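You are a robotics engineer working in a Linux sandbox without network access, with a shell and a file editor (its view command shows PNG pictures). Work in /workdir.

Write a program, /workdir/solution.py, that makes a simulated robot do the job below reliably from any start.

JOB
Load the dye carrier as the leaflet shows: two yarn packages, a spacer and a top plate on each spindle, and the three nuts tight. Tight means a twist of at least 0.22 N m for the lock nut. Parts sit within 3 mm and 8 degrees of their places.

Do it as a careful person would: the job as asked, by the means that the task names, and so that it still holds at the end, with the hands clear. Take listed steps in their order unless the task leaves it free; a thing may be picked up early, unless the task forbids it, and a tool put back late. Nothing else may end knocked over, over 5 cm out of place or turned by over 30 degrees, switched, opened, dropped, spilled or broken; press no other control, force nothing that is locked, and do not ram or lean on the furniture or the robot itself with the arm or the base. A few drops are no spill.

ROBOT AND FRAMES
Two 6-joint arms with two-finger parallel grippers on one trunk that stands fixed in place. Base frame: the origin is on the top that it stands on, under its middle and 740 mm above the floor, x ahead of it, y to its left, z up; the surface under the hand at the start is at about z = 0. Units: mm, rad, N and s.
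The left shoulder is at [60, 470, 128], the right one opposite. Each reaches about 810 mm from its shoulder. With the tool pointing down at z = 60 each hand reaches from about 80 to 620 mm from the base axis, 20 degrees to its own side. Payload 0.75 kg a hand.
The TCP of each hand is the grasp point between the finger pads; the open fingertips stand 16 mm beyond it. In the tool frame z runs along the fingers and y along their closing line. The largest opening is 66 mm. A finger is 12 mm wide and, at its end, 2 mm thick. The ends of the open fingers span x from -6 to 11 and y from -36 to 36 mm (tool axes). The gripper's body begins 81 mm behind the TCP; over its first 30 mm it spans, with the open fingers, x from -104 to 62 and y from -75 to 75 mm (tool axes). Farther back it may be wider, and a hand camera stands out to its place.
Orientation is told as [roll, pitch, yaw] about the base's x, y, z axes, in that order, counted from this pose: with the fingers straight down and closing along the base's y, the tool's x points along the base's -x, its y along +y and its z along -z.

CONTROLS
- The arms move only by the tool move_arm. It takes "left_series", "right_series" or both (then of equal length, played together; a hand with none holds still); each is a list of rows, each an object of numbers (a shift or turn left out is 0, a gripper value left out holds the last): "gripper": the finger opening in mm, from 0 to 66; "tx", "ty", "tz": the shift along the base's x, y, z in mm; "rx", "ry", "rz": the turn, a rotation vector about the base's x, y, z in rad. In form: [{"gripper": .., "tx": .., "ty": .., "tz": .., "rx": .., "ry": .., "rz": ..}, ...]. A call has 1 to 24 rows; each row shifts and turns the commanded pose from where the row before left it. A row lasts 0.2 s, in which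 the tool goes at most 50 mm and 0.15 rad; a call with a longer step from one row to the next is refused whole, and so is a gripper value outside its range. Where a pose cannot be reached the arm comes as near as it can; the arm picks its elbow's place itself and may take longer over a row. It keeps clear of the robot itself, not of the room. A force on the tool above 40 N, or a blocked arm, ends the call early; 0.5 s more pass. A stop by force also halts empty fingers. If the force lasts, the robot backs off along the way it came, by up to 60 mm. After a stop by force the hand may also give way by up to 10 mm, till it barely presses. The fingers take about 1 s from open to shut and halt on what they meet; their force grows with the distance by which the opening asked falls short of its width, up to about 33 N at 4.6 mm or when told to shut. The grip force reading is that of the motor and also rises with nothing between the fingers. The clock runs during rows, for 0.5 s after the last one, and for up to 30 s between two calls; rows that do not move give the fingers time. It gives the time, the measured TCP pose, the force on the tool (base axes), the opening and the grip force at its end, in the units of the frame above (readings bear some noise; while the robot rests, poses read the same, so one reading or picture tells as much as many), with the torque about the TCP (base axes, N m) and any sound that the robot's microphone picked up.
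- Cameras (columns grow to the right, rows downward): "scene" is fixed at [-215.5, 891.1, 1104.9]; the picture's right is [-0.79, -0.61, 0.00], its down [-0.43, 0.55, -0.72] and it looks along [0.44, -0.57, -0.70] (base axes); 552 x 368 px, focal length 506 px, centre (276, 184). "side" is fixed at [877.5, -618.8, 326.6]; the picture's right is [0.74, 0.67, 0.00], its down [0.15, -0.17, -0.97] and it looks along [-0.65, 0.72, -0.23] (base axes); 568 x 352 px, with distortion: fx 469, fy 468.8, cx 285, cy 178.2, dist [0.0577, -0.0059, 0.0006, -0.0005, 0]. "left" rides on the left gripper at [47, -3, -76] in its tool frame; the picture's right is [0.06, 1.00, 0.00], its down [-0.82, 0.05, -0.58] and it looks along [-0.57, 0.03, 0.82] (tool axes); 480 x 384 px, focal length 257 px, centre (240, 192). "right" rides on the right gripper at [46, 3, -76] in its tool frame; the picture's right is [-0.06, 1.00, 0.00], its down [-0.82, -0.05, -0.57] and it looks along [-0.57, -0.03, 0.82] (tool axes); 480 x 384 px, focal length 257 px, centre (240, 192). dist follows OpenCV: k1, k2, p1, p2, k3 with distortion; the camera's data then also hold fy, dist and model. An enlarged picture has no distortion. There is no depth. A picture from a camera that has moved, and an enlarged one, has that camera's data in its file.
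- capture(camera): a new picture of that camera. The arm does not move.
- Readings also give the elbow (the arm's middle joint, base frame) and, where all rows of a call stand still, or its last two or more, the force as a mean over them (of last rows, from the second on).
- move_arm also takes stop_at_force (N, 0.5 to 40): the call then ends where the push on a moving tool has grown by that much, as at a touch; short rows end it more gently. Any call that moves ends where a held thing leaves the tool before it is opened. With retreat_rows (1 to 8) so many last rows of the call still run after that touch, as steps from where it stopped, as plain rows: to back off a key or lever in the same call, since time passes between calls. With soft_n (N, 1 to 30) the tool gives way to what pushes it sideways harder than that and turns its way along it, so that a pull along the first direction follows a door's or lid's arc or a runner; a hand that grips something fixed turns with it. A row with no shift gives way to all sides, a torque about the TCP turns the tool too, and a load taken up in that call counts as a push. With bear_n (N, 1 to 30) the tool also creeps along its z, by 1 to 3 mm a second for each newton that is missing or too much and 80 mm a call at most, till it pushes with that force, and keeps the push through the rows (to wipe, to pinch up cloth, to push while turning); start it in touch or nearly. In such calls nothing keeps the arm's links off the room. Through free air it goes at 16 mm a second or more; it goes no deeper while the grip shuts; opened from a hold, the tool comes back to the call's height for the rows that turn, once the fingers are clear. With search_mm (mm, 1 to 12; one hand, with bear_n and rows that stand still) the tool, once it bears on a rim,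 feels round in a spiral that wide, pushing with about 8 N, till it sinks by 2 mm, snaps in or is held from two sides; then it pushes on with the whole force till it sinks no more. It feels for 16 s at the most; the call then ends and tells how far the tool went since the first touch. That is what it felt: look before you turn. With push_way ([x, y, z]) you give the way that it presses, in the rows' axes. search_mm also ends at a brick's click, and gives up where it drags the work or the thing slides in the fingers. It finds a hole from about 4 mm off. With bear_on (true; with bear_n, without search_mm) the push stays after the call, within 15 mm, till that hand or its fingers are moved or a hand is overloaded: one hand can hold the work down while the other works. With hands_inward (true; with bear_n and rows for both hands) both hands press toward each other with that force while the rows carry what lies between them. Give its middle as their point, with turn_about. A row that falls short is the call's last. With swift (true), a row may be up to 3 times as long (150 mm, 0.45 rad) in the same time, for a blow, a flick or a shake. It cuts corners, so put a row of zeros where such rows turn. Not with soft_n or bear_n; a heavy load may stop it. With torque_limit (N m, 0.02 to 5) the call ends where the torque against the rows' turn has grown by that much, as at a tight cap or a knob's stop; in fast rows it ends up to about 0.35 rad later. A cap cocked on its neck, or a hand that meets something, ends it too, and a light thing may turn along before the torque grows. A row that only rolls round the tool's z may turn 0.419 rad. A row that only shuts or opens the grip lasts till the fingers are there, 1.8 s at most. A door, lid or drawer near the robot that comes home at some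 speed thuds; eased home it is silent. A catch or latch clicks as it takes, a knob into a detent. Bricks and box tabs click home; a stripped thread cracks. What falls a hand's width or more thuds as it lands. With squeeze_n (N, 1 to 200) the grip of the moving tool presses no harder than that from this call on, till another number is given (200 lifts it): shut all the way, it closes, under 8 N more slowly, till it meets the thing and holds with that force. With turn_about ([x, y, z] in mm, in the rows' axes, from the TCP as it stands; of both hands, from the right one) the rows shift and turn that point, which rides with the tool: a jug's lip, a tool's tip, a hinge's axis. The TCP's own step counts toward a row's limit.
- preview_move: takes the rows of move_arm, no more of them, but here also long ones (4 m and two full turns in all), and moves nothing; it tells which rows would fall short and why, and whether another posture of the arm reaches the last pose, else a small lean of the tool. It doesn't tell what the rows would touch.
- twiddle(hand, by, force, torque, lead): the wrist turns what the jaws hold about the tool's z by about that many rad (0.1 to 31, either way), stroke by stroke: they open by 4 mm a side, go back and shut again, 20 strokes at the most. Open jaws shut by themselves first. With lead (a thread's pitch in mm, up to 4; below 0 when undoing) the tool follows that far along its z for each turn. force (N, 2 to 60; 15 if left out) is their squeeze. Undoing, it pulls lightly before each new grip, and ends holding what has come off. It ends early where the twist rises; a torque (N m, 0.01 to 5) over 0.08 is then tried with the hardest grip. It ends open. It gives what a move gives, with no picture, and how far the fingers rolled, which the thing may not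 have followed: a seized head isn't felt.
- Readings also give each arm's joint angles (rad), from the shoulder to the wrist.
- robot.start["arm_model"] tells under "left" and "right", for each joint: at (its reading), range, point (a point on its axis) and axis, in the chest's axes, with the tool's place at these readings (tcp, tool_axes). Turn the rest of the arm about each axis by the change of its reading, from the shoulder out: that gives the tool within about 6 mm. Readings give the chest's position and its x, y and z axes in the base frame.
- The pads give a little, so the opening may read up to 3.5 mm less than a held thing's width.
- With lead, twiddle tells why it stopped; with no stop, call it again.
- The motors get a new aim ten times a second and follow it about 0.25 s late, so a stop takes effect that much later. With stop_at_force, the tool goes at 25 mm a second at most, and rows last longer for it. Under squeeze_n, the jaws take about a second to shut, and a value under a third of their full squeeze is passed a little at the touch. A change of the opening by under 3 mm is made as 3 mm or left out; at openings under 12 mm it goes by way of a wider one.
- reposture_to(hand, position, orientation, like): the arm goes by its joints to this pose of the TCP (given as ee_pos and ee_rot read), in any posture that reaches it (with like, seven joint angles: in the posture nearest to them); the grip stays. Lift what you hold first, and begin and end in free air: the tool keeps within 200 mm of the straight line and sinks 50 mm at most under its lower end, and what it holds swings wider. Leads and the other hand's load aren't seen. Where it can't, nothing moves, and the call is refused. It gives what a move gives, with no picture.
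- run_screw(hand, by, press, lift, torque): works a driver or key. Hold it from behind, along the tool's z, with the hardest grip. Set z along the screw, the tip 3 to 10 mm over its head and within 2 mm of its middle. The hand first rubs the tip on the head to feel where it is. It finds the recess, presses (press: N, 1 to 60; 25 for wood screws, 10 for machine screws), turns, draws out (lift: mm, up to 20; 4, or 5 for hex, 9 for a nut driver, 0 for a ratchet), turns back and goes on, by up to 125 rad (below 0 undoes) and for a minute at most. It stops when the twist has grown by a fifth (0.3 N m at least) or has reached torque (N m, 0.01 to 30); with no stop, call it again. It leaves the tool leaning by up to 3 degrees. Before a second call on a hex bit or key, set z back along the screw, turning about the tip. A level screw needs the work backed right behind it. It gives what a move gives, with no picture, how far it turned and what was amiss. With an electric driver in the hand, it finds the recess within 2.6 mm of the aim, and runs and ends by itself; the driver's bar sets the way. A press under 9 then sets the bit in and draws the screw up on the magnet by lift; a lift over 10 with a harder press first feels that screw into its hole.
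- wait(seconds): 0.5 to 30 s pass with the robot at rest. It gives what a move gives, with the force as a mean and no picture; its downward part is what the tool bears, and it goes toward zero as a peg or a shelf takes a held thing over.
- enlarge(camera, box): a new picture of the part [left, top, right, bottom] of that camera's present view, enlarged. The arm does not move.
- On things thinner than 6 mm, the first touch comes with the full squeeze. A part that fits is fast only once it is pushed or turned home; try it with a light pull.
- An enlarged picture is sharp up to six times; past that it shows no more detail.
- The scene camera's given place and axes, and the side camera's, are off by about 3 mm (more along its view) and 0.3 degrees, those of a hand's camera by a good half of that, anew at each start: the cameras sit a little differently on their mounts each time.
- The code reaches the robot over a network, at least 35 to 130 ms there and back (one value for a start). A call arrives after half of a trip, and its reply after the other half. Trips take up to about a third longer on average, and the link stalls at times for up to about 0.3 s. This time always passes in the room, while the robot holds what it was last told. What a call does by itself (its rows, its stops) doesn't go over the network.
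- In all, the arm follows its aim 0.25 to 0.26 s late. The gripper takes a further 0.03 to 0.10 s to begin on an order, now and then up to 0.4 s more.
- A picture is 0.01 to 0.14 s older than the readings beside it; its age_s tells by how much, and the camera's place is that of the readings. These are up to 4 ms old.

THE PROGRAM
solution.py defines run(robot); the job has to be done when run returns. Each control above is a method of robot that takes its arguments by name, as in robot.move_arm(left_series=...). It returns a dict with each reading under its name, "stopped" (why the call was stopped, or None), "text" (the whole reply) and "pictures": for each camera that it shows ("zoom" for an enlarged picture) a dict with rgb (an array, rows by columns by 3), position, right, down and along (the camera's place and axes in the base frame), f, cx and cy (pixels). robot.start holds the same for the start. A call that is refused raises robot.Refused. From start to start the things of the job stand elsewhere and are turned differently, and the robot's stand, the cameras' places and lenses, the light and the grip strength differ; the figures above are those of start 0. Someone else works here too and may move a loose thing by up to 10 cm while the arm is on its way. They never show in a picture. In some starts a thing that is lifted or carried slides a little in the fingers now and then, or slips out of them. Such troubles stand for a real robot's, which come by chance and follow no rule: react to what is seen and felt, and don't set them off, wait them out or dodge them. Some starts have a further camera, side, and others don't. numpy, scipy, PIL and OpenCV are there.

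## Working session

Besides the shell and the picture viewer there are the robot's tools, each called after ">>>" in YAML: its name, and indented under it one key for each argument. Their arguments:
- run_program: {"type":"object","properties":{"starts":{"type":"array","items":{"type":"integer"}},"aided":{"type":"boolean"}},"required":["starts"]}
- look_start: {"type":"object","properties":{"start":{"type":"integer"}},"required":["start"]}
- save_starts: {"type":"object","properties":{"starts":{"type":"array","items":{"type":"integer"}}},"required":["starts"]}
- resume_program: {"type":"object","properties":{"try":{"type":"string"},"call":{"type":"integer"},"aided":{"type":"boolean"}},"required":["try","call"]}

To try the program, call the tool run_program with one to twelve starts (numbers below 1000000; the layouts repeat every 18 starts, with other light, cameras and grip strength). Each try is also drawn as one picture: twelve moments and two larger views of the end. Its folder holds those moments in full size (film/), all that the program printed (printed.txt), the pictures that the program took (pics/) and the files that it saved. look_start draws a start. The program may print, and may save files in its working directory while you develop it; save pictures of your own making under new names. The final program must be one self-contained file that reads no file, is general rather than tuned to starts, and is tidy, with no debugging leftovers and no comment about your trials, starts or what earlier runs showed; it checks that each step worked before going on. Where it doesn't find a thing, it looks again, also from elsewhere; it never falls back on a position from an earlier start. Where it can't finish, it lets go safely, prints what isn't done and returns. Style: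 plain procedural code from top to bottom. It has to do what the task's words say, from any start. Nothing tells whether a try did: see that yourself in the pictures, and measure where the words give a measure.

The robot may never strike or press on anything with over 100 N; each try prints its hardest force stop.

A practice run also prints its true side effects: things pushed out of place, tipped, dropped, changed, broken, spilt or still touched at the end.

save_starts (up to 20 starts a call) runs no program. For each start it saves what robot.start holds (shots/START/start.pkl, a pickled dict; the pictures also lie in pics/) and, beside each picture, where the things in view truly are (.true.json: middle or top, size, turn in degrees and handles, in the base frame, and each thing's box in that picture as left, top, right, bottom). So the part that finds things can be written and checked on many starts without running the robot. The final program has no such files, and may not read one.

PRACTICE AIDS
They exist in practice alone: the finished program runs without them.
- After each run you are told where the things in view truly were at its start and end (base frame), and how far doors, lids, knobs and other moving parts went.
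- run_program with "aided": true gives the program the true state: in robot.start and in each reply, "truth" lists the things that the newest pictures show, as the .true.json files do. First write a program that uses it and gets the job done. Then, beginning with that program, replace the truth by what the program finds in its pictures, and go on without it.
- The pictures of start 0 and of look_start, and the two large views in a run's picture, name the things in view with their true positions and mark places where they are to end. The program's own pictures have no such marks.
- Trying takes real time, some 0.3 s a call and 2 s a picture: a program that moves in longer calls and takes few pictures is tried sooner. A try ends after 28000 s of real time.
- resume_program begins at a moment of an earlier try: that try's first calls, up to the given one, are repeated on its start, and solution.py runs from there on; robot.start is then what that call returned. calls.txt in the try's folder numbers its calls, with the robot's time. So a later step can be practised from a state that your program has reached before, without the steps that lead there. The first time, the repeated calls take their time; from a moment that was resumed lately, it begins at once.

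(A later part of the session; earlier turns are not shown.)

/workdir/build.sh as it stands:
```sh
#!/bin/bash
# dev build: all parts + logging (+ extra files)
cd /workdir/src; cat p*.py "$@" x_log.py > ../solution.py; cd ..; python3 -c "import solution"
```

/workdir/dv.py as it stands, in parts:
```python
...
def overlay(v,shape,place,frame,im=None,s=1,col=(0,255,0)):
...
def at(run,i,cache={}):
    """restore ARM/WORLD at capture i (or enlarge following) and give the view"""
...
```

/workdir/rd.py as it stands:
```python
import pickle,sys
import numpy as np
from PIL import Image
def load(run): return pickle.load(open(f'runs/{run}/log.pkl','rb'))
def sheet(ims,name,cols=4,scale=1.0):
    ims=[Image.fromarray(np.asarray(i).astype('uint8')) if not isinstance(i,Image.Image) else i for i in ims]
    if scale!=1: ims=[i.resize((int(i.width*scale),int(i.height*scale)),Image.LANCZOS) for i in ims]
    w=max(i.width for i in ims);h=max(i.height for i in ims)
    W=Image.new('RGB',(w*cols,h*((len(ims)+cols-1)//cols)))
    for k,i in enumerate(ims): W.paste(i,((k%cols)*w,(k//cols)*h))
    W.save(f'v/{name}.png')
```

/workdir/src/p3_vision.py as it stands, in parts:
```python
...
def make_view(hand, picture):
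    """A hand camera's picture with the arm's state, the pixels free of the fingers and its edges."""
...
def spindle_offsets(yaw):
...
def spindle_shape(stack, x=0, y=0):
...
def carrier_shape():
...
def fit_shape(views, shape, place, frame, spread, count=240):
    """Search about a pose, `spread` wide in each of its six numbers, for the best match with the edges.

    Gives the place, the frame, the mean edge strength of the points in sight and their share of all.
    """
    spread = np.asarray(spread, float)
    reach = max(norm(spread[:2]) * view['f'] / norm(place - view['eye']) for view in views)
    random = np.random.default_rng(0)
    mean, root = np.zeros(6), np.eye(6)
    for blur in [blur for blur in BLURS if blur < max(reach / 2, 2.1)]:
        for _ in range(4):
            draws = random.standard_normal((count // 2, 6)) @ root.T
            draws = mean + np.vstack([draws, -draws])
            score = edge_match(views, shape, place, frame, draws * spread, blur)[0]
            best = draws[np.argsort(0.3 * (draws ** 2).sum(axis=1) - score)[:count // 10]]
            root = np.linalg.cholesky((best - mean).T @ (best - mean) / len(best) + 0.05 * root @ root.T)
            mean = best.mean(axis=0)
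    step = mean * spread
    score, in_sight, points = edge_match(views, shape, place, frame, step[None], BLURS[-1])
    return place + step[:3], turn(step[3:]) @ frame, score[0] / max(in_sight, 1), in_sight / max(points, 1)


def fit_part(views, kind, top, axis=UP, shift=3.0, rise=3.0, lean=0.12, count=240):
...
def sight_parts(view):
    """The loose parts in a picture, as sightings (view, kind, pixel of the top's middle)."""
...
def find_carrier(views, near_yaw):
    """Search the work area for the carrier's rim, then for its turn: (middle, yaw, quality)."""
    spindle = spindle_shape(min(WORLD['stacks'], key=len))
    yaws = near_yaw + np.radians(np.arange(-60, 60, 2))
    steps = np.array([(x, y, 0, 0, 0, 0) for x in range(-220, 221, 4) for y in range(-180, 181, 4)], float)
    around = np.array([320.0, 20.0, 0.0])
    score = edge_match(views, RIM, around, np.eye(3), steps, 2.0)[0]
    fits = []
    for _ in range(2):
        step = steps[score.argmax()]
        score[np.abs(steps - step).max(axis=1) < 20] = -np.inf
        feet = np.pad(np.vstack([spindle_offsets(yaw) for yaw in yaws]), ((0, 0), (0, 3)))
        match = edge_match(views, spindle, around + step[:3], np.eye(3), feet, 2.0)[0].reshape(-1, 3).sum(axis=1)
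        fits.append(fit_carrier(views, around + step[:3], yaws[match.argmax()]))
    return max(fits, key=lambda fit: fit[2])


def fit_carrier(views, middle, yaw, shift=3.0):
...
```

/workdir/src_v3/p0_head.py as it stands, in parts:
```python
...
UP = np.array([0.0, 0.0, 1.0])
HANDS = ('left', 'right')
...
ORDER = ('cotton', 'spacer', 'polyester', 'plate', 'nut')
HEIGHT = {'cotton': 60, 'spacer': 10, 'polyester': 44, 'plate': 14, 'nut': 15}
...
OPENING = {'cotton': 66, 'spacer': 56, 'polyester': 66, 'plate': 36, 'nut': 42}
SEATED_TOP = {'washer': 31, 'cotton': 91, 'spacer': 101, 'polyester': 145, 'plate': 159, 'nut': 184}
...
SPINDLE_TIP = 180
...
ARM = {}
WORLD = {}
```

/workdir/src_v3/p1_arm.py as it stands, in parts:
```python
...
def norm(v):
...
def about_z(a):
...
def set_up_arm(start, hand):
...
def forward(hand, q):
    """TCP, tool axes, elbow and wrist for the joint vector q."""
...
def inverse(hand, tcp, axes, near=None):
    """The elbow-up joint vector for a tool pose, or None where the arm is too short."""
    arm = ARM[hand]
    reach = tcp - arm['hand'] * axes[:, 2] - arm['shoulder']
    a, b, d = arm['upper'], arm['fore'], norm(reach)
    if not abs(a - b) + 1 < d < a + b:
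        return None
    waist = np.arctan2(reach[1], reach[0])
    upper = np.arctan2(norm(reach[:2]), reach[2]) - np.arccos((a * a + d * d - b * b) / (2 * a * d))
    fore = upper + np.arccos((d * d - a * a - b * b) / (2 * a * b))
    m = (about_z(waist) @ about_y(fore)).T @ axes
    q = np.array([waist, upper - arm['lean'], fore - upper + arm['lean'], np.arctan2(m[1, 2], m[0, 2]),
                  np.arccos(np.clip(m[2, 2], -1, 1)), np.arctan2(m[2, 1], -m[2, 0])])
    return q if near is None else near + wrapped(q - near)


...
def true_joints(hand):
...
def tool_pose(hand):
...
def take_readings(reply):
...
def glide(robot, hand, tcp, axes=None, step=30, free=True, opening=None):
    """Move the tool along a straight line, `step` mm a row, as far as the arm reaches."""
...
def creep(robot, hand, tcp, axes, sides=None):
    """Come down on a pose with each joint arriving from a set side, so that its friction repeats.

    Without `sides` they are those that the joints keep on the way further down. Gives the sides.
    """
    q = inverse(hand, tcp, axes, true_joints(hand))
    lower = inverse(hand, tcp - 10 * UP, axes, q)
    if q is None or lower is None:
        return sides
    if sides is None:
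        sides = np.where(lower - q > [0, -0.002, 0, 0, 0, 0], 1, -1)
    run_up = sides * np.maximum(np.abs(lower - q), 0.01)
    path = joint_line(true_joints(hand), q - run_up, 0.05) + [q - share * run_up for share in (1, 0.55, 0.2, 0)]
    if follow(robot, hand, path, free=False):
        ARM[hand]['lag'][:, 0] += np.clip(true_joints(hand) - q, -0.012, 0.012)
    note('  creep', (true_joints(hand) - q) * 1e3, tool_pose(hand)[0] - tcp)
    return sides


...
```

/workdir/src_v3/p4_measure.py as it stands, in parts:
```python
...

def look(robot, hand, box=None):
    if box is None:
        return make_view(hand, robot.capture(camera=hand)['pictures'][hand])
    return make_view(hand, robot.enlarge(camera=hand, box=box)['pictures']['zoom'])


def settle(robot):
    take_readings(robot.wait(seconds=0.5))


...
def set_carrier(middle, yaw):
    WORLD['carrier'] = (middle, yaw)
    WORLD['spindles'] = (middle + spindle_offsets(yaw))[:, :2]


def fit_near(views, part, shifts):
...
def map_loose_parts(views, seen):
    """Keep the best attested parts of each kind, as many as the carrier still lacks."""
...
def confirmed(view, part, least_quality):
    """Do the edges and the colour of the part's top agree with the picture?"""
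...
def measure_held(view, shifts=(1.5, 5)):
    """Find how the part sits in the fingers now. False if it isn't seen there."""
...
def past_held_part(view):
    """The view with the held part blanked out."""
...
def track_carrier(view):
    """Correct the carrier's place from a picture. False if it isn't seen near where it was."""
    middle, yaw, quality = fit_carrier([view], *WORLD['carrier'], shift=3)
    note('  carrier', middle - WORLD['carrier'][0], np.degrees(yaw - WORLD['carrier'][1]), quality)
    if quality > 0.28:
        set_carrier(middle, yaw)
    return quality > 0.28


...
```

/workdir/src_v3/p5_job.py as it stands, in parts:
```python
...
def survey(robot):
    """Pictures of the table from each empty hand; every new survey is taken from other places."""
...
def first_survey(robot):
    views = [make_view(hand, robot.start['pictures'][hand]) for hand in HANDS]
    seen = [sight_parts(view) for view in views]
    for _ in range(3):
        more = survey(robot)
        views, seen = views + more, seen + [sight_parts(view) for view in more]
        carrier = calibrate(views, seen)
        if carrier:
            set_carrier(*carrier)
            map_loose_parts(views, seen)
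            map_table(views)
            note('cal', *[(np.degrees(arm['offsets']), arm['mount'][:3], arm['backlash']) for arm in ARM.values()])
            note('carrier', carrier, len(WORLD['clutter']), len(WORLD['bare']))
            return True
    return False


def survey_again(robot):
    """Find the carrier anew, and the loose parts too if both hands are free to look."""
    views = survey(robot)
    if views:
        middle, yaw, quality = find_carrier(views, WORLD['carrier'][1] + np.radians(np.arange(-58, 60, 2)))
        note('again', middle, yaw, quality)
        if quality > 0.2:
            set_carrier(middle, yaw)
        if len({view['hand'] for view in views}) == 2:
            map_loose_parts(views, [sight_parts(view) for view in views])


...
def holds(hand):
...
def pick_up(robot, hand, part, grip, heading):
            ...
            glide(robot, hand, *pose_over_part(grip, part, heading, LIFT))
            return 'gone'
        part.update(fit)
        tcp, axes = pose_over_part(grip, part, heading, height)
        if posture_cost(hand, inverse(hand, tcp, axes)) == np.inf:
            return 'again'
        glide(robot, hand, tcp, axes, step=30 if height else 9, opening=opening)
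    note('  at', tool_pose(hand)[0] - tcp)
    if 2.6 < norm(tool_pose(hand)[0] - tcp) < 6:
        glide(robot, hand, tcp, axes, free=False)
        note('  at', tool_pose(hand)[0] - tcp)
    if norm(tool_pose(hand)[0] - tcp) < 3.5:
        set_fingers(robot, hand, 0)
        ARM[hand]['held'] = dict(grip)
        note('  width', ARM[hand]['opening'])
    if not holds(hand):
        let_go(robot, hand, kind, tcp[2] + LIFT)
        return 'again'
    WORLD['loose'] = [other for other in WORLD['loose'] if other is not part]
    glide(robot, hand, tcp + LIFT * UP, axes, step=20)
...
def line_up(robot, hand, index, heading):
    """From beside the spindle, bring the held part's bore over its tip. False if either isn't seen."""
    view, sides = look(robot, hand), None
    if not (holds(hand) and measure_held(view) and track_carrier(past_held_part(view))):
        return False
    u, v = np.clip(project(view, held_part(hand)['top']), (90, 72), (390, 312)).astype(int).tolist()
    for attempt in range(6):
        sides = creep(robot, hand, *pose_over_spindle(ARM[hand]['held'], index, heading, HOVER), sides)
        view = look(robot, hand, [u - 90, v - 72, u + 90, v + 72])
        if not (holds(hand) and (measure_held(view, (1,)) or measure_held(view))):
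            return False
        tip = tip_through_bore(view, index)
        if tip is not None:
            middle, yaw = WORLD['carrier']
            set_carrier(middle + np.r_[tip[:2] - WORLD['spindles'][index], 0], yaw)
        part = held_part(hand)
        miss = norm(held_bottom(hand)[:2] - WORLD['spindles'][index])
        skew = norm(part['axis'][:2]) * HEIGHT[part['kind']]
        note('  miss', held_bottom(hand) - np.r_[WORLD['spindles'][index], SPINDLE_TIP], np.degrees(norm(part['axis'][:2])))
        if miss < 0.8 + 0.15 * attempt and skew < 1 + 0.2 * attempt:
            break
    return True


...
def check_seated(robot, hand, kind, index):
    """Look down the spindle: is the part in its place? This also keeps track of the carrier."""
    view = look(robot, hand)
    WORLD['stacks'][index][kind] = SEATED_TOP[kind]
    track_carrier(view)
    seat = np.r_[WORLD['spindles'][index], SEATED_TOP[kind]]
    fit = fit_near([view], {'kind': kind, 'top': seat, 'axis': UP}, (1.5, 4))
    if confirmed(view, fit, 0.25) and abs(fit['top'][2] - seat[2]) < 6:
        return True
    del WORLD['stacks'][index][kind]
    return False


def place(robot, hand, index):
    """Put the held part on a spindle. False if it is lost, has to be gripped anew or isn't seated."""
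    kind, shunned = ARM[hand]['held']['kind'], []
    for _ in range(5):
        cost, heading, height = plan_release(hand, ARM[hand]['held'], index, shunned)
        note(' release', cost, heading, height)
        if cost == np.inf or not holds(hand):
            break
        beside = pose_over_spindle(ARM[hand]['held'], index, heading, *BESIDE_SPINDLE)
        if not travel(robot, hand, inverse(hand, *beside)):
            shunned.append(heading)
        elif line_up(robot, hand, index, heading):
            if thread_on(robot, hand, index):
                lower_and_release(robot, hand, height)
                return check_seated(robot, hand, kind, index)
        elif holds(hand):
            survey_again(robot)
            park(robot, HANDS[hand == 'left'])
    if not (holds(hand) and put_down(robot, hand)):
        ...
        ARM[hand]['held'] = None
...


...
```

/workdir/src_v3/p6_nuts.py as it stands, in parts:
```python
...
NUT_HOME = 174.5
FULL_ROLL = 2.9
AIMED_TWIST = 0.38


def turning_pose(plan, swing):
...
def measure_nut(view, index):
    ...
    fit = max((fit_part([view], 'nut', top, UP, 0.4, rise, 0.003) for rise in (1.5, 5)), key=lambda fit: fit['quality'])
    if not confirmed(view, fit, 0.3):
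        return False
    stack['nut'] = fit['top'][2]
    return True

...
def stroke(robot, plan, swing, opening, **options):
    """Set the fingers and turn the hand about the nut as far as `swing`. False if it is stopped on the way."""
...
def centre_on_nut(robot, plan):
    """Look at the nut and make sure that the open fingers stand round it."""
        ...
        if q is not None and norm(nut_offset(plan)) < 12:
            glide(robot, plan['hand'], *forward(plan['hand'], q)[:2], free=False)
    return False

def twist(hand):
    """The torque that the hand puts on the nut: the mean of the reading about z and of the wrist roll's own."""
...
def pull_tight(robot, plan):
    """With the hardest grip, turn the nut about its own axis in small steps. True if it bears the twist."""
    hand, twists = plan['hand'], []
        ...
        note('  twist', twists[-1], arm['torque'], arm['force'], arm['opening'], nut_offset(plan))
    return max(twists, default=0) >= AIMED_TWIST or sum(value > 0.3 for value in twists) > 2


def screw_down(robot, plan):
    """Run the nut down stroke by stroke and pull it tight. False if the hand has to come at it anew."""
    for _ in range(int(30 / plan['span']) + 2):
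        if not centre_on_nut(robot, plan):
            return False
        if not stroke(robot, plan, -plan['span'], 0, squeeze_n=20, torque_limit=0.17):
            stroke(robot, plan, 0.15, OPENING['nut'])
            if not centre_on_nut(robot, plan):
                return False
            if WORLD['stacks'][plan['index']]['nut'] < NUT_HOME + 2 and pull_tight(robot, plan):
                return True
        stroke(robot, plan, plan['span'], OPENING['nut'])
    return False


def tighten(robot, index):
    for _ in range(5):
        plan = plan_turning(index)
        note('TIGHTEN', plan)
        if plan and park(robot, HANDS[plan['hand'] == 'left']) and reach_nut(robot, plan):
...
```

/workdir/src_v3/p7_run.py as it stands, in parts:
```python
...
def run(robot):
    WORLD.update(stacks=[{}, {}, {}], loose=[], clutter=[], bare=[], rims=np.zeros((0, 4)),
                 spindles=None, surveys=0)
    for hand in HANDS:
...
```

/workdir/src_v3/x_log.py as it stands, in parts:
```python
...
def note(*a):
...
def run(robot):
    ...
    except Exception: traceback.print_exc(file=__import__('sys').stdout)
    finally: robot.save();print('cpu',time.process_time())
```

```bash
cd /workdir && cat > /tmp/t.py <<'E'
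from dv import *
ims=[]
for i in (72,75,127,201):
    v=at('021_start33',i);m,y=WORLD['carrier']
    im=overlay(v,carrier_shape(),m,about_z(y),s=1.4)
    ims.append(im);print(i,fit_carrier([v],m,y)[2],ARM['right']['opening'],tool_pose('right')[0])
sheet(ims,'s',2)
E
PYTHONPATH=$PYTHONPATH:/workdir python3 /tmp/t.py
```

```text
72 0.37068692553158367 41.9 [490.52 -12.61 176.39]
75 0.12175718854929594 51.9 [491.18 -13.51 211.18]
127 0.41183496493625443 65.8 [493.14 -13.02 169.67]
201 0.37850688461053006 41.9 [489.75 -12.53 172.48]
```

View /workdir/v/s.png

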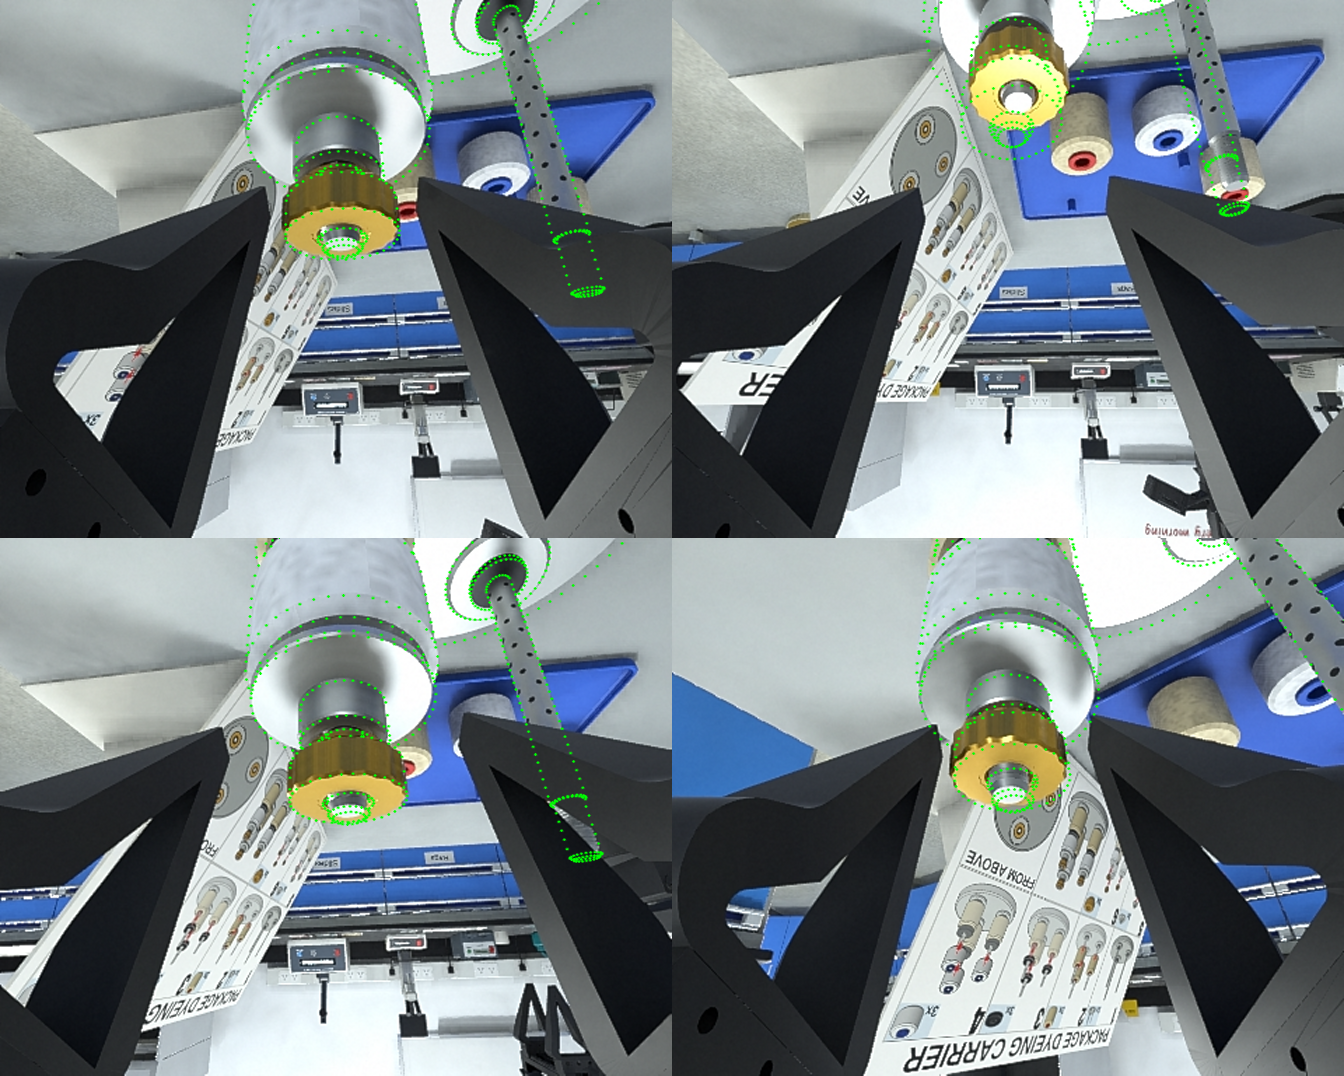

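```bash
cd /workdir && cat > /tmp/t.py <<'E'
from dv import *
for run in ('021_start33','016_start23','016_start30'):
    L=load(run);st=L[0][2]
    for h in HANDS: set_up_arm(st,h)
    out=[]
    for i,(n,k,r) in enumerate(L):
        if 'left_joint angles' in r: take_readings(r)
        if n in('capture','enlarge'):
            h=k['camera'];p=list(r['pictures'].values())[0];tcp,axes=forward(h,ARM[h]['joints'])[:2]
            out.append((i,h,axes.T@(p['position']-tcp),p.get('age_s')))
    for h in HANDS:
        M=np.array([o[2] for o in out if o[1]==h]);d=np.linalg.norm(M-np.median(M,0),axis=1)
        print(run,h,np.median(M,0),np.percentile(d,[50,80,90,95]),[(o[0],round(x,1),o[3]) for o,x in zip([o for o in out if o[1]==h],d) if x>.8])
print(L[50][2].keys(), p.keys())
E
PYTHONPATH=$PYTHONPATH:/workdir python3 /tmp/t.py
```

```text
021_start33 left [ 46.53  -3.22 -76.45] [0.42 0.72 0.78 0.88] [(98, np.float64(1.0), 0.041)]
021_start33 right [ 45.71   1.98 -76.57] [0.53 1.31 2.28 2.34] [(33, np.float64(1.0), 0.032), (79, np.float64(1.3), 0.029), (82, np.float64(2.3), 0.023), (85, np.float64(2.3), 0.024), (88, np.float64(2.3), 0.05), (91, np.float64(2.4), 0.035), (94, np.float64(2.5), 0.026), (119, np.float64(0.8), 0.046), (131, np.float64(1.3), 0.047), (134, np.float64(2.3), 0.03), (137, np.float64(2.0), 0.025), (140, np.float64(2.2), 0.047), (143, np.float64(2.3), 0.046), (146, np.float64(2.5), 0.023)]
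016_start23 left [ 46.54  -2.69 -76.87] [0.62 0.8  0.94 1.02] [(46, np.float64(1.0), 0.033), (49, np.float64(0.8), 0.042), (51, np.float64(0.9), 0.033), (53, np.float64(1.2), 0.051), (57, np.float64(0.9), 0.029), (61, np.float64(1.0), 0.031), (89, np.float64(1.1), 0.023), (93, np.float64(0.9), 0.024)]
016_start23 right [ 47.55   2.37 -76.65] [0.95 1.39 1.73 2.06] [(4, np.float64(2.1), 0.049), (10, np.float64(1.3), 0.052), (16, np.float64(1.0), 0.051), (64, np.float64(1.2), 0.034), (66, np.float64(1.0), 0.054), (72, np.float64(1.1), 0.033), (98, np.float64(1.5), 0.038), (101, np.float64(0.9), 0.05), (104, np.float64(0.8), 0.035), (120, np.float64(1.5), 0.051), (123, np.float64(1.1), 0.04), (126, np.float64(1.1), 0.038), (132, np.float64(0.9), 0.053), (135, np.float64(1.1), 0.039), (142, np.float64(2.0), 0.035), (145, np.float64(1.3), 0.026), (148, np.float64(1.1), 0.038), (157, np.float64(0.9), 0.035), (164, np.float64(1.7), 0.053), (167, np.float64(1.1), 0.038), (170, np.float64(1.2), 0.049), (173, np.float64(1.0), 0.032), (176, np.float64(0.8), 0.031), (186, np.float64(1.7), 0.037), (189, np.float64(0.9), 0.048), (192, np.float64(0.9), 0.043), (201, np.float64(0.9), 0.05), (206, np.float64(1.6), 0.033), (212, np.float64(1.1), 0.043), (264, np.float64(1.2), 0.027), (266, np.float64(1.4), 0.041), (270, np.float64(1.8), 0.053), (272, np.float64(0.9), 0.046), (274, np.float64(1.3), 0.043), (278, np.float64(0.8), 0.024), (280, np.float64(1.4), 0.046), (282, np.float64(1.0), 0.028), (290, np.float64(2.2), 0.027), (292, np.float64(1.7), 0.051), (296, np.float64(1.1), 0.048), (301, np.float64(1.4), 0.049), (303, np.float64(1.5), 0.038), (307, np.float64(1.2), 0.049), (309, np.float64(1.0), 0.037), (312, np.float64(0.9), 0.025), (314, np.float64(1.1), 0.025), (316, np.float64(1.4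), 0.027), (318, np.float64(1.1), 0.049), (322, np.float64(0.9), 0.029), (328, np.float64(0.9), 0.025), (346, np.float64(1.7), 0.047), (353, np.float64(3.1), 0.049), (381, np.float64(2.4), 0.043), (384, np.float64(2.8), 0.032)]
016_start30 left [ 46.62  -3.1  -76.72] [0.44 0.63 0.69 0.73] [(247, np.float64(1.1), 0.021)]
016_start30 right [ 46.49   3.71 -77.28] [0.59 1.15 1.53 1.71] [(4, np.float64(1.6), 0.033), (13, np.float64(1.1), 0.049), (19, np.float64(1.3), 0.024), (52, np.float64(1.7), 0.031), (64, np.float64(0.9), 0.04), (67, np.float64(1.5), 0.023), (74, np.float64(1.5), 0.049), (89, np.float64(1.3), 0.038), (96, np.float64(1.6), 0.043), (111, np.float64(1.2), 0.038), (118, np.float64(1.5), 0.047), (133, np.float64(1.1), 0.023), (140, np.float64(1.4), 0.045), (155, np.float64(1.5), 0.023), (164, np.float64(1.4), 0.055), (167, np.float64(0.9), 0.032), (179, np.float64(1.3), 0.051), (232, np.float64(0.9), 0.026), (259, np.float64(1.8), 0.055), (274, np.float64(1.1), 0.043), (288, np.float64(1.0), 0.03), (333, np.float64(0.8), 0.029), (357, np.float64(1.9), 0.035), (385, np.float64(2.1), 0.034), (388, np.float64(2.3), 0.05)]
dict_keys(['stopped', 'text', 't', 'left_ee_pos', 'left_ee_rot', 'left_ft_force', 'left_ft_torque', 'left_gripper_width', 'left_grip_force', 'left_joint angles', 'left_elbow', 'right_ee_pos', 'right_ee_rot', 'right_ft_force', 'right_ft_torque', 'right_gripper_width', 'right_grip_force', 'right_joint angles', 'right_elbow', 'chest position', 'chest axes', 'truth', 'pictures']) dict_keys(['position', 'right', 'down', 'along', 'f', 'cx', 'cy', 'age_s', 'rgb'])
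```

```bash
cd /workdir && cat > /tmp/t.py <<'E'
from dv import *
L=load('021_start33')
for i in range(71,79):
    n,k,r=L[i];print(i,n,r.get('t'),r.get('right_ee_pos'),r.get('right_ee_rot'),r.get('right_joint angles'),r.get('stopped'))
    if n=='move_arm': print('   ',[{a:round(b,2) for a,b in row.items()} for row in k['right_series']][:4])
    if n=='capture': p=r['pictures'][k['camera']];print(p['position'],p['along'],p['age_s'])
v=at('021_start33',75);print(v['eye'],v['axes'][:,2],v['mount'][0],true_joints('right'),ARM['right']['offsets'])
f=fit_shape([v],spindle_shape(WORLD['stacks'][2]),np.r_[WORLD['spindles'][2],0],np.eye(3),[6,6,6,0,0,0]);print(f[0],f[2],WORLD['spindles'][2])
v=at('021_start33',72);print(v['eye'],v['axes'][:,2],v['mount'][0],true_joints('right'))
E
PYTHONPATH=$PYTHONPATH:/workdir python3 /tmp/t.py
```

```text
71 move_arm 419.9 [488.5, -29.8, 172.5] [0.072, -0.525, 1.428] [0.67, 0.757, 0.0, 0.681, 0.415, 1.374, -0.791] None
    [{'gripper': 42}, {'tx': 2.17, 'ty': 0.03, 'tz': 6.51, 'rx': -0.0, 'ry': 0.05, 'rz': 0.12}, {'tx': -0.21, 'ty': 0.13, 'tz': -0.33, 'rx': -0.01, 'ry': 0.04, 'rz': 0.12}, {'tx': -0.21, 'ty': 0.12, 'tz': -0.25, 'rx': -0.01, 'ry': 0.03, 'rz': 0.12}]
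72 capture None None None None None
[ 481.  -107.5  216.2] [ 0.11  0.9  -0.42] 0.035
73 move_arm 421.4 [488.6, -29.8, 172.3] [0.072, -0.525, 1.428] [0.67, 0.756, 0.0, 0.682, 0.415, 1.372, -0.792] None
    [{'gripper': 51.9}]
74 move_arm 422.5 [489.7, -30.7, 206.8] [0.065, -0.525, 1.429] [0.668, 0.82, 0.0, 0.445, 0.403, 1.527, -0.724] None
    [{'tx': 0.04, 'ty': -1.13, 'tz': 21.47, 'rx': -0.0, 'ry': -0.0, 'rz': -0.01}, {'tx': -0.3, 'ty': -1.08, 'tz': 14.87, 'rx': -0.0, 'ry': -0.0, 'rz': -0.0}, {}]
75 capture None None None None None
[ 482.1 -108.5  251.2] [ 0.11  0.9  -0.42] 0.046
76 move_arm 423.9 [488.4, -32.1, 200.2] [0.077, -0.513, 1.421] [0.668, 0.806, 0.0, 0.49, 0.401, 1.511, -0.728] None
    [{'gripper': 66}]
77 reposture_to 426.2 [241.0, -355.7, 263.7] [-0.093, 0.326, -0.121] [0.469, -0.271, 0.0, 1.778, 0.108, 1.957, 0.599] None
78 wait 427.3 [240.3, -356.3, 263.0] [-0.096, 0.328, -0.124] [0.469, -0.272, 0.0, 1.784, 0.108, 1.957, 0.6] None
[485.92 -92.97 251.67] [ 0.09  0.93 -0.36] [ 45.25   1.97 -77.13] [ 0.68  0.83  0.43  0.42  1.47 -0.79] [ 0.02  0.01 -0.02  0.02 -0.06 -0.07]
[489.07 -10.49 -12.75] 0.5089981106216864 [491.54 -11.06]
[485.51 -92.   216.71] [ 0.09  0.93 -0.36] [ 45.56   1.84 -76.77] [ 0.69  0.77  0.66  0.43  1.31 -0.86]
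```

```bash
cd /workdir && python3 - <<'E'
def sub(p,a,b):
    s=open(p).read();assert s.count(a)==1,(p,a,s.count(a));open(p,'w').write(s.replace(a,b))
p='src/p4_measure.py'
sub(p,'''def look(robot, hand, box=None):
    if box is None:
        return make_view(hand, robot.capture(camera=hand)['pictures'][hand])
    return make_view(hand, robot.enlarge(camera=hand, box=box)['pictures']['zoom'])


def settle(robot):
    take_readings(robot.wait(seconds=0.5))
''','''def look(robot, hand, box=None):
    """A picture from the hand's camera, or an enlarged part of one, once the arm has stopped swaying."""
    take_readings(robot.wait(seconds=0.5))
    if box is None:
        return make_view(hand, robot.capture(camera=hand)['pictures'][hand])
    return make_view(hand, robot.enlarge(camera=hand, box=box)['pictures']['zoom'])
''')
sub(p,'''    WORLD['spindles'] = (middle + spindle_offsets(yaw))[:, :2]
''','''    WORLD['spindles'] = (middle + spindle_offsets(yaw))[:, :2]
    WORLD['carrier_seen'] = True
''')
sub(p,'''    if quality > 0.28:
        set_carrier(middle, yaw)
    return quality > 0.28
''','''    jump = np.linalg.norm((middle + spindle_offsets(yaw))[:, :2] - WORLD['spindles'], axis=1).max()
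    found = quality > np.interp(jump, (3, 12), (0.26, 0.38))
    if found:
        set_carrier(middle, yaw)
    return found
''')
s=open(p).read()
s+='''

def height_on_spindle(views, kind, index):
    """How high the top of such a part stands on the spindle, or None if none is seen there."""
    fits = [fit_part(views, kind, np.r_[WORLD['spindles'][index], height], UP, 0.7, 3, 0.02, 120)
            for height in np.arange(SEATED_TOP[kind], SPINDLE_TIP + HEIGHT[kind], 8)]
    fit = max(fits, key=lambda fit: fit['quality'])
    return fit['top'][2] if any(confirmed(view, fit, 0.25) for view in views) else None
'''
open(p,'w').write(s)
p='src/p5_job.py'
sub(p,'''                    settle(robot)
''','')
sub(p,'''    views = [make_view(hand, robot.start['pictures'][hand]) for hand in HANDS]
    seen = [sight_parts(view) for view in views]
    for _ in range(3):
        more = survey(robot)
        views, seen = views + more, seen + [sight_parts(view) for view in more]
''','''    for _ in range(4):
        views = [look(robot, hand) for hand in HANDS] + survey(robot)
        seen = [sight_parts(view) for view in views]
''')
sub(p,'''    """Find the carrier anew, and the loose parts too if both hands are free to look."""
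    views = survey(robot)
    if views:
        middle, yaw, quality = find_carrier(views, WORLD['carrier'][1] + np.radians(np.arange(-58, 60, 2)))
        note('again', middle, yaw, quality)
        if quality > 0.2:
            set_carrier(middle, yaw)
        if len({view['hand'] for view in views}) == 2:
            map_loose_parts(views, [sight_parts(view) for view in views])
''','''    """Find the carrier anew, and the loose parts too if both hands are free to look. Gives the pictures."""
    views = survey(robot)
    if views:
        middle, yaw, quality = find_carrier(views, WORLD['carrier'][1])
        note('again', middle, yaw, quality)
        if quality > 0.3:
            set_carrier(middle, yaw)
        if len({view['hand'] for view in views}) == 2:
            map_loose_parts(views, [sight_parts(view) for view in views])
    return views
''')
sub(p,'''    if 2.6 < norm(tool_pose(hand)[0] - tcp) < 6:
        glide(robot, hand, tcp, axes, free=False)
        note('  at', tool_pose(hand)[0] - tcp)
''','''    for _ in range(2):
        if 2.6 < norm(tool_pose(hand)[0] - tcp) < 9:
            glide(robot, hand, tcp + 18 * UP, axes)
            glide(robot, hand, tcp, axes, step=9)
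            note('  at', tool_pose(hand)[0] - tcp)
''')
sub(p,'''    """From beside the spindle, bring the held part's bore over its tip. False if either isn't seen."""
    view, sides = look(robot, hand), None
    if not (holds(hand) and measure_held(view) and track_carrier(past_held_part(view))):
        return False
''','''    """From beside the spindle, bring the held part's bore over its tip. False if either isn't seen."""
    view, sides = look(robot, hand), None
    if not (holds(hand) and measure_held(view)):
        return False
    track_carrier(past_held_part(view))
''')
sub(p,'''            set_carrier(middle + np.r_[tip[:2] - WORLD['spindles'][index], 0], yaw)
''','''            set_carrier(middle + np.r_[tip[:2] - WORLD['spindles'][index], 0], yaw)
        if attempt and not WORLD['carrier_seen']:
            break
''')
sub(p,'''        if miss < 0.8 + 0.15 * attempt and skew < 1 + 0.2 * attempt:
            break
    return True
''','''        if miss < 0.8 + 0.15 * attempt and skew < 1 + 0.2 * attempt:
            break
    return WORLD['carrier_seen']
''')
sub(p,'''    kind, shunned = ARM[hand]['held']['kind'], []
''','''    kind, shunned = ARM[hand]['held']['kind'], []
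    WORLD['carrier_seen'] = False
''')
sub(p,'''    del WORLD['stacks'][index][kind]
    return False
''','''    del WORLD['stacks'][index][kind]
    views = survey_again(robot)
    height = height_on_spindle(views, kind, index)
    note('  on spindle', height)
    if height is None:
        return False
    WORLD['stacks'][index][kind] = SEATED_TOP[kind]
    return True
''')
sub('src/p1_arm.py',"ARM[hand]['lag'][:, 0] += np.clip(true_joints(hand) - q, -0.012, 0.012)","ARM[hand]['lag'][:, 0] += 0.6 * np.clip(true_joints(hand) - q, -0.015, 0.015)")
p='src/p6_nuts.py'
sub(p,'''    if not confirmed(view, fit, 0.3):
        return False
    stack['nut']''','''    if not confirmed(view, fit, 0.2):
        return False
    stack['nut']''')
sub(p,'''            glide(robot, plan['hand'], *forward(plan['hand'], q)[:2], free=False)
''','''            tcp, axes = forward(plan['hand'], q)[:2]
            glide(robot, plan['hand'], tcp - 14 * axes[:, 2], axes)
            glide(robot, plan['hand'], tcp, axes, step=7)
''')
sub(p,'''    return max(twists, default=0) >= AIMED_TWIST or sum(value > 0.3 for value in twists) > 2
''','''    return twists
''')
sub(p,'''"""With the hardest grip, turn the nut about its own axis in small steps. True if it bears the twist."""''','''"""With the hardest grip, turn the nut about its own axis in small steps. Gives the twists that it bore."""''')
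sub(p,'''    for _ in range(int(30 / plan['span']) + 2):
        if not centre_on_nut(robot, plan):
            return False
        if not stroke(robot, plan, -plan['span'], 0, squeeze_n=20, torque_limit=0.17):
            stroke(robot, plan, 0.15, OPENING['nut'])
            if not centre_on_nut(robot, plan):
                return False
            if WORLD['stacks'][plan['index']]['nut'] < NUT_HOME + 2 and pull_tight(robot, plan):
                return True
        stroke(robot, plan, plan['span'], OPENING['nut'])
''','''    for _ in range(int(30 / plan['span']) + 2):
        if not centre_on_nut(robot, plan):
            return False
        if not stroke(robot, plan, -plan['span'], 0, squeeze_n=20, torque_limit=0.17):
            twists = []
            for _ in range(2):
                stroke(robot, plan, 0.15, OPENING['nut'])
                if not centre_on_nut(robot, plan):
                    return False
                if WORLD['stacks'][plan['index']]['nut'] < NUT_HOME + 3:
                    twists += pull_tight(robot, plan)
                if not 0.2 < max(twists, default=0) < AIMED_TWIST:
                    break
            if max(twists, default=0) >= AIMED_TWIST or sum(value > LEAST_TWIST for value in twists) > 3:
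                return True
        stroke(robot, plan, plan['span'], OPENING['nut'])
''')
sub(p,'AIMED_TWIST = 0.38\n','AIMED_TWIST = 0.38\nLEAST_TWIST = 0.28\n')
p='src/p7_run.py'
sub(p,'''    return None
''','''    loose = [index for index in range(3) if not tighten(robot, index)]
    return f'{len(loose)} of the nuts could not be tightened' if loose else None
''')
sub(p,"spindles=None, surveys=0)","spindles=None, carrier_seen=False, surveys=0)")
E
cat > /tmp/t.py <<'E'
import dv
from dv import *
for run,rng in (('016_start23',range(203,241)),('021_start33',range(77,114))):
    L=load(run);caps=[i for i in rng if L[i][0]=='capture']
    V=[at(run,i) for i in caps]
    m,y,q=find_carrier(V,WORLD['carrier'][1]);set_carrier(m,y)
    if run=='016_start23': V=[v for v in V if v['hand']=='left']
    print(run,len(V),q,WORLD['stacks'])
    dv.VERB=0
    for idx in (2,0):
      for k in ORDER:
        t0=time.time()
        fits=[fit_part(V,k,np.r_[WORLD['spindles'][idx],h],UP,.7,3,.02,120) for h in np.arange(SEATED_TOP[k],SPINDLE_TIP+HEIGHT[k],8)]
        f=max(fits,key=lambda f:f['quality'])
        print(idx,k,f['top'][2].round(1),round(f['quality'],2),[int(confirmed(v,f,.2)) for v in V],np.round([g['quality'] for g in fits],2),round(time.time()-t0,1))
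E
PYTHONPATH=$PYTHONPATH:/workdir OMP_NUM_THREADS=1 OPENBLAS_NUM_THREADS=1 python3 /tmp/t.py; ./build.sh; cat src/x_log.py | head -3
```

```text
016_start23 6 0.25500051268368423 [{}, {}, {'cotton': 91, 'spacer': 101}]
2 cotton 90.7 0.25 [0, 0, 0, 0, 0, 0] [ 0.25  0.25  0.25  0.25  0.24  0.22  0.12  0.11  0.1   0.11  0.09  0.09  0.    0.    0.   -0.01 -0.   -0.   -0.  ] 4.5
2 spacer 102.4 0.44 [0, 1, 0, 1, 1, 0] [0.43 0.44 0.43 0.42 0.43 0.07 0.02 0.02 0.   0.   0.03 0.03] 1.6
2 polyester 103.7 0.19 [0, 0, 0, 0, 0, 0] [ 0.19  0.12 -0.   -0.   -0.   -0.02  0.   -0.   -0.01  0.01] 2.3
2 plate 175.0 0.0 [0, 0, 0, 0, 0, 0] [-0.    0.    0.    0.   -0.01] 0.9
2 nut 178.2 0.04 [0, 0, 0, 0, 0, 0] [ 0.04 -0.  ] 0.3
0 cotton 86.7 0.11 [0, 0, 0, 0, 0, 0] [0.11 0.1  0.1  0.1  0.08 0.05 0.06 0.05 0.05 0.05 0.05 0.04 0.01 0.05 0.05 0.05 0.07 0.07 0.07] 4.1
0 spacer 101.9 0.07 [0, 0, 0, 0, 0, 0] [0.07 0.07 0.07 0.03 0.07 0.07 0.07 0.07 0.06 0.05 0.05 0.05] 1.4
0 polyester 160.3 0.05 [0, 0, 0, 0, 0, 0] [0.04 0.04 0.04 0.05 0.03 0.01 0.04 0.03 0.03 0.04] 3.0
0 plate 158.3 0.04 [0, 0, 0, 0, 0, 0] [0.04 0.04 0.01 0.   0.01] 1.1
0 nut 180.8 -0.01 [0, 0, 0, 0, 0, 0] [-0.01 -0.02] 0.4
021_start33 12 0.4938364271217944 [{}, {}, {'cotton': 91, 'spacer': 101, 'polyester': 145, 'plate': 159, 'nut': np.float64(176.59879739990697)}]
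2 cotton 153.9 0.25 [0, 0, 0, 0, 0, 0, 0, 0, 0, 0, 0, 0] [0.24 0.24 0.23 0.16 0.17 0.23 0.24 0.24 0.24 0.25 0.25 0.16 0.18 0.16 0.09 0.1  0.09 0.05 0.07] 15.0
2 spacer 150.6 0.23 [0, 0, 0, 0, 0, 0, 0, 0, 0, 0, 0, 0] [0.21 0.2  0.21 0.21 0.22 0.23 0.23 0.23 0.23 0.13 0.13 0.11] 5.3
2 polyester 153.7 0.23 [0, 0, 0, 0, 0, 0, 0, 0, 0, 0, 0, 0] [0.22 0.22 0.23 0.23 0.18 0.18 0.19 0.18 0.04 0.04] 7.6
2 plate 159.9 0.27 [0, 0, 0, 0, 0, 0, 0, 0, 0, 0, 0, 0] [0.27 0.27 0.19 0.19 0.26] 3.1
2 nut 177.2 0.51 [0, 0, 0, 1, 0, 0, 0, 0, 0, 1, 0, 0] [0.51 0.5 ] 1.0
0 cotton 34.6 0.26 [0, 0, 0, 0, 0, 0, 0, 0, 0, 0, 0, 0] [ 0.1   0.09  0.26  0.08  0.02  0.02  0.02  0.02  0.02 -0.01 -0.   -0.    0.02  0.02  0.02  0.02  0.04  0.04  0.03] 13.1
0 spacer 133.2 0.04 [0, 0, 0, 0, 0, 0, 0, 0, 0, 0, 0, 0] [0.02 0.02 0.04 0.04 0.04 0.04 0.04 0.02 0.02 0.01 0.03 0.02] 3.3
0 polyester 227.3 0.04 [0, 0, 0, 0, 0, 0, 0, 0, 0, 0, 0, 0] [ 0.02  0.01 -0.01 -0.01 -0.    0.01  0.01  0.02  0.01  0.04] 4.7
0 plate 199.5 0.03 [0, 0, 0, 0, 0, 0, 0, 0, 0, 0, 0, 0] [-0.    0.01  0.01  0.    0.03] 1.8
0 nut 181.3 0.08 [0, 0, 0, 0, 0, 0, 0, 0, 0, 0, 0, 0] [0.08 0.08] 0.6


import time, pickle, copy, traceback
```

```bash
cd /workdir && sed -i "s/finally: robot.save();print('cpu',time.process_time())/finally: robot.save();print('.\\\\n'*36);print('cpu',time.process_time(),'t',robot.t,'calls',len(robot.log),WORLD['stacks'])/" src/x_log.py && tail -3 src/x_log.py && ./build.sh
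```

```text
    try: real_run(robot)
    except Exception: traceback.print_exc(file=__import__('sys').stdout)
    finally: robot.save();print('.\n'*36);print('cpu',time.process_time(),'t',robot.t,'calls',len(robot.log),WORLD['stacks'])
```

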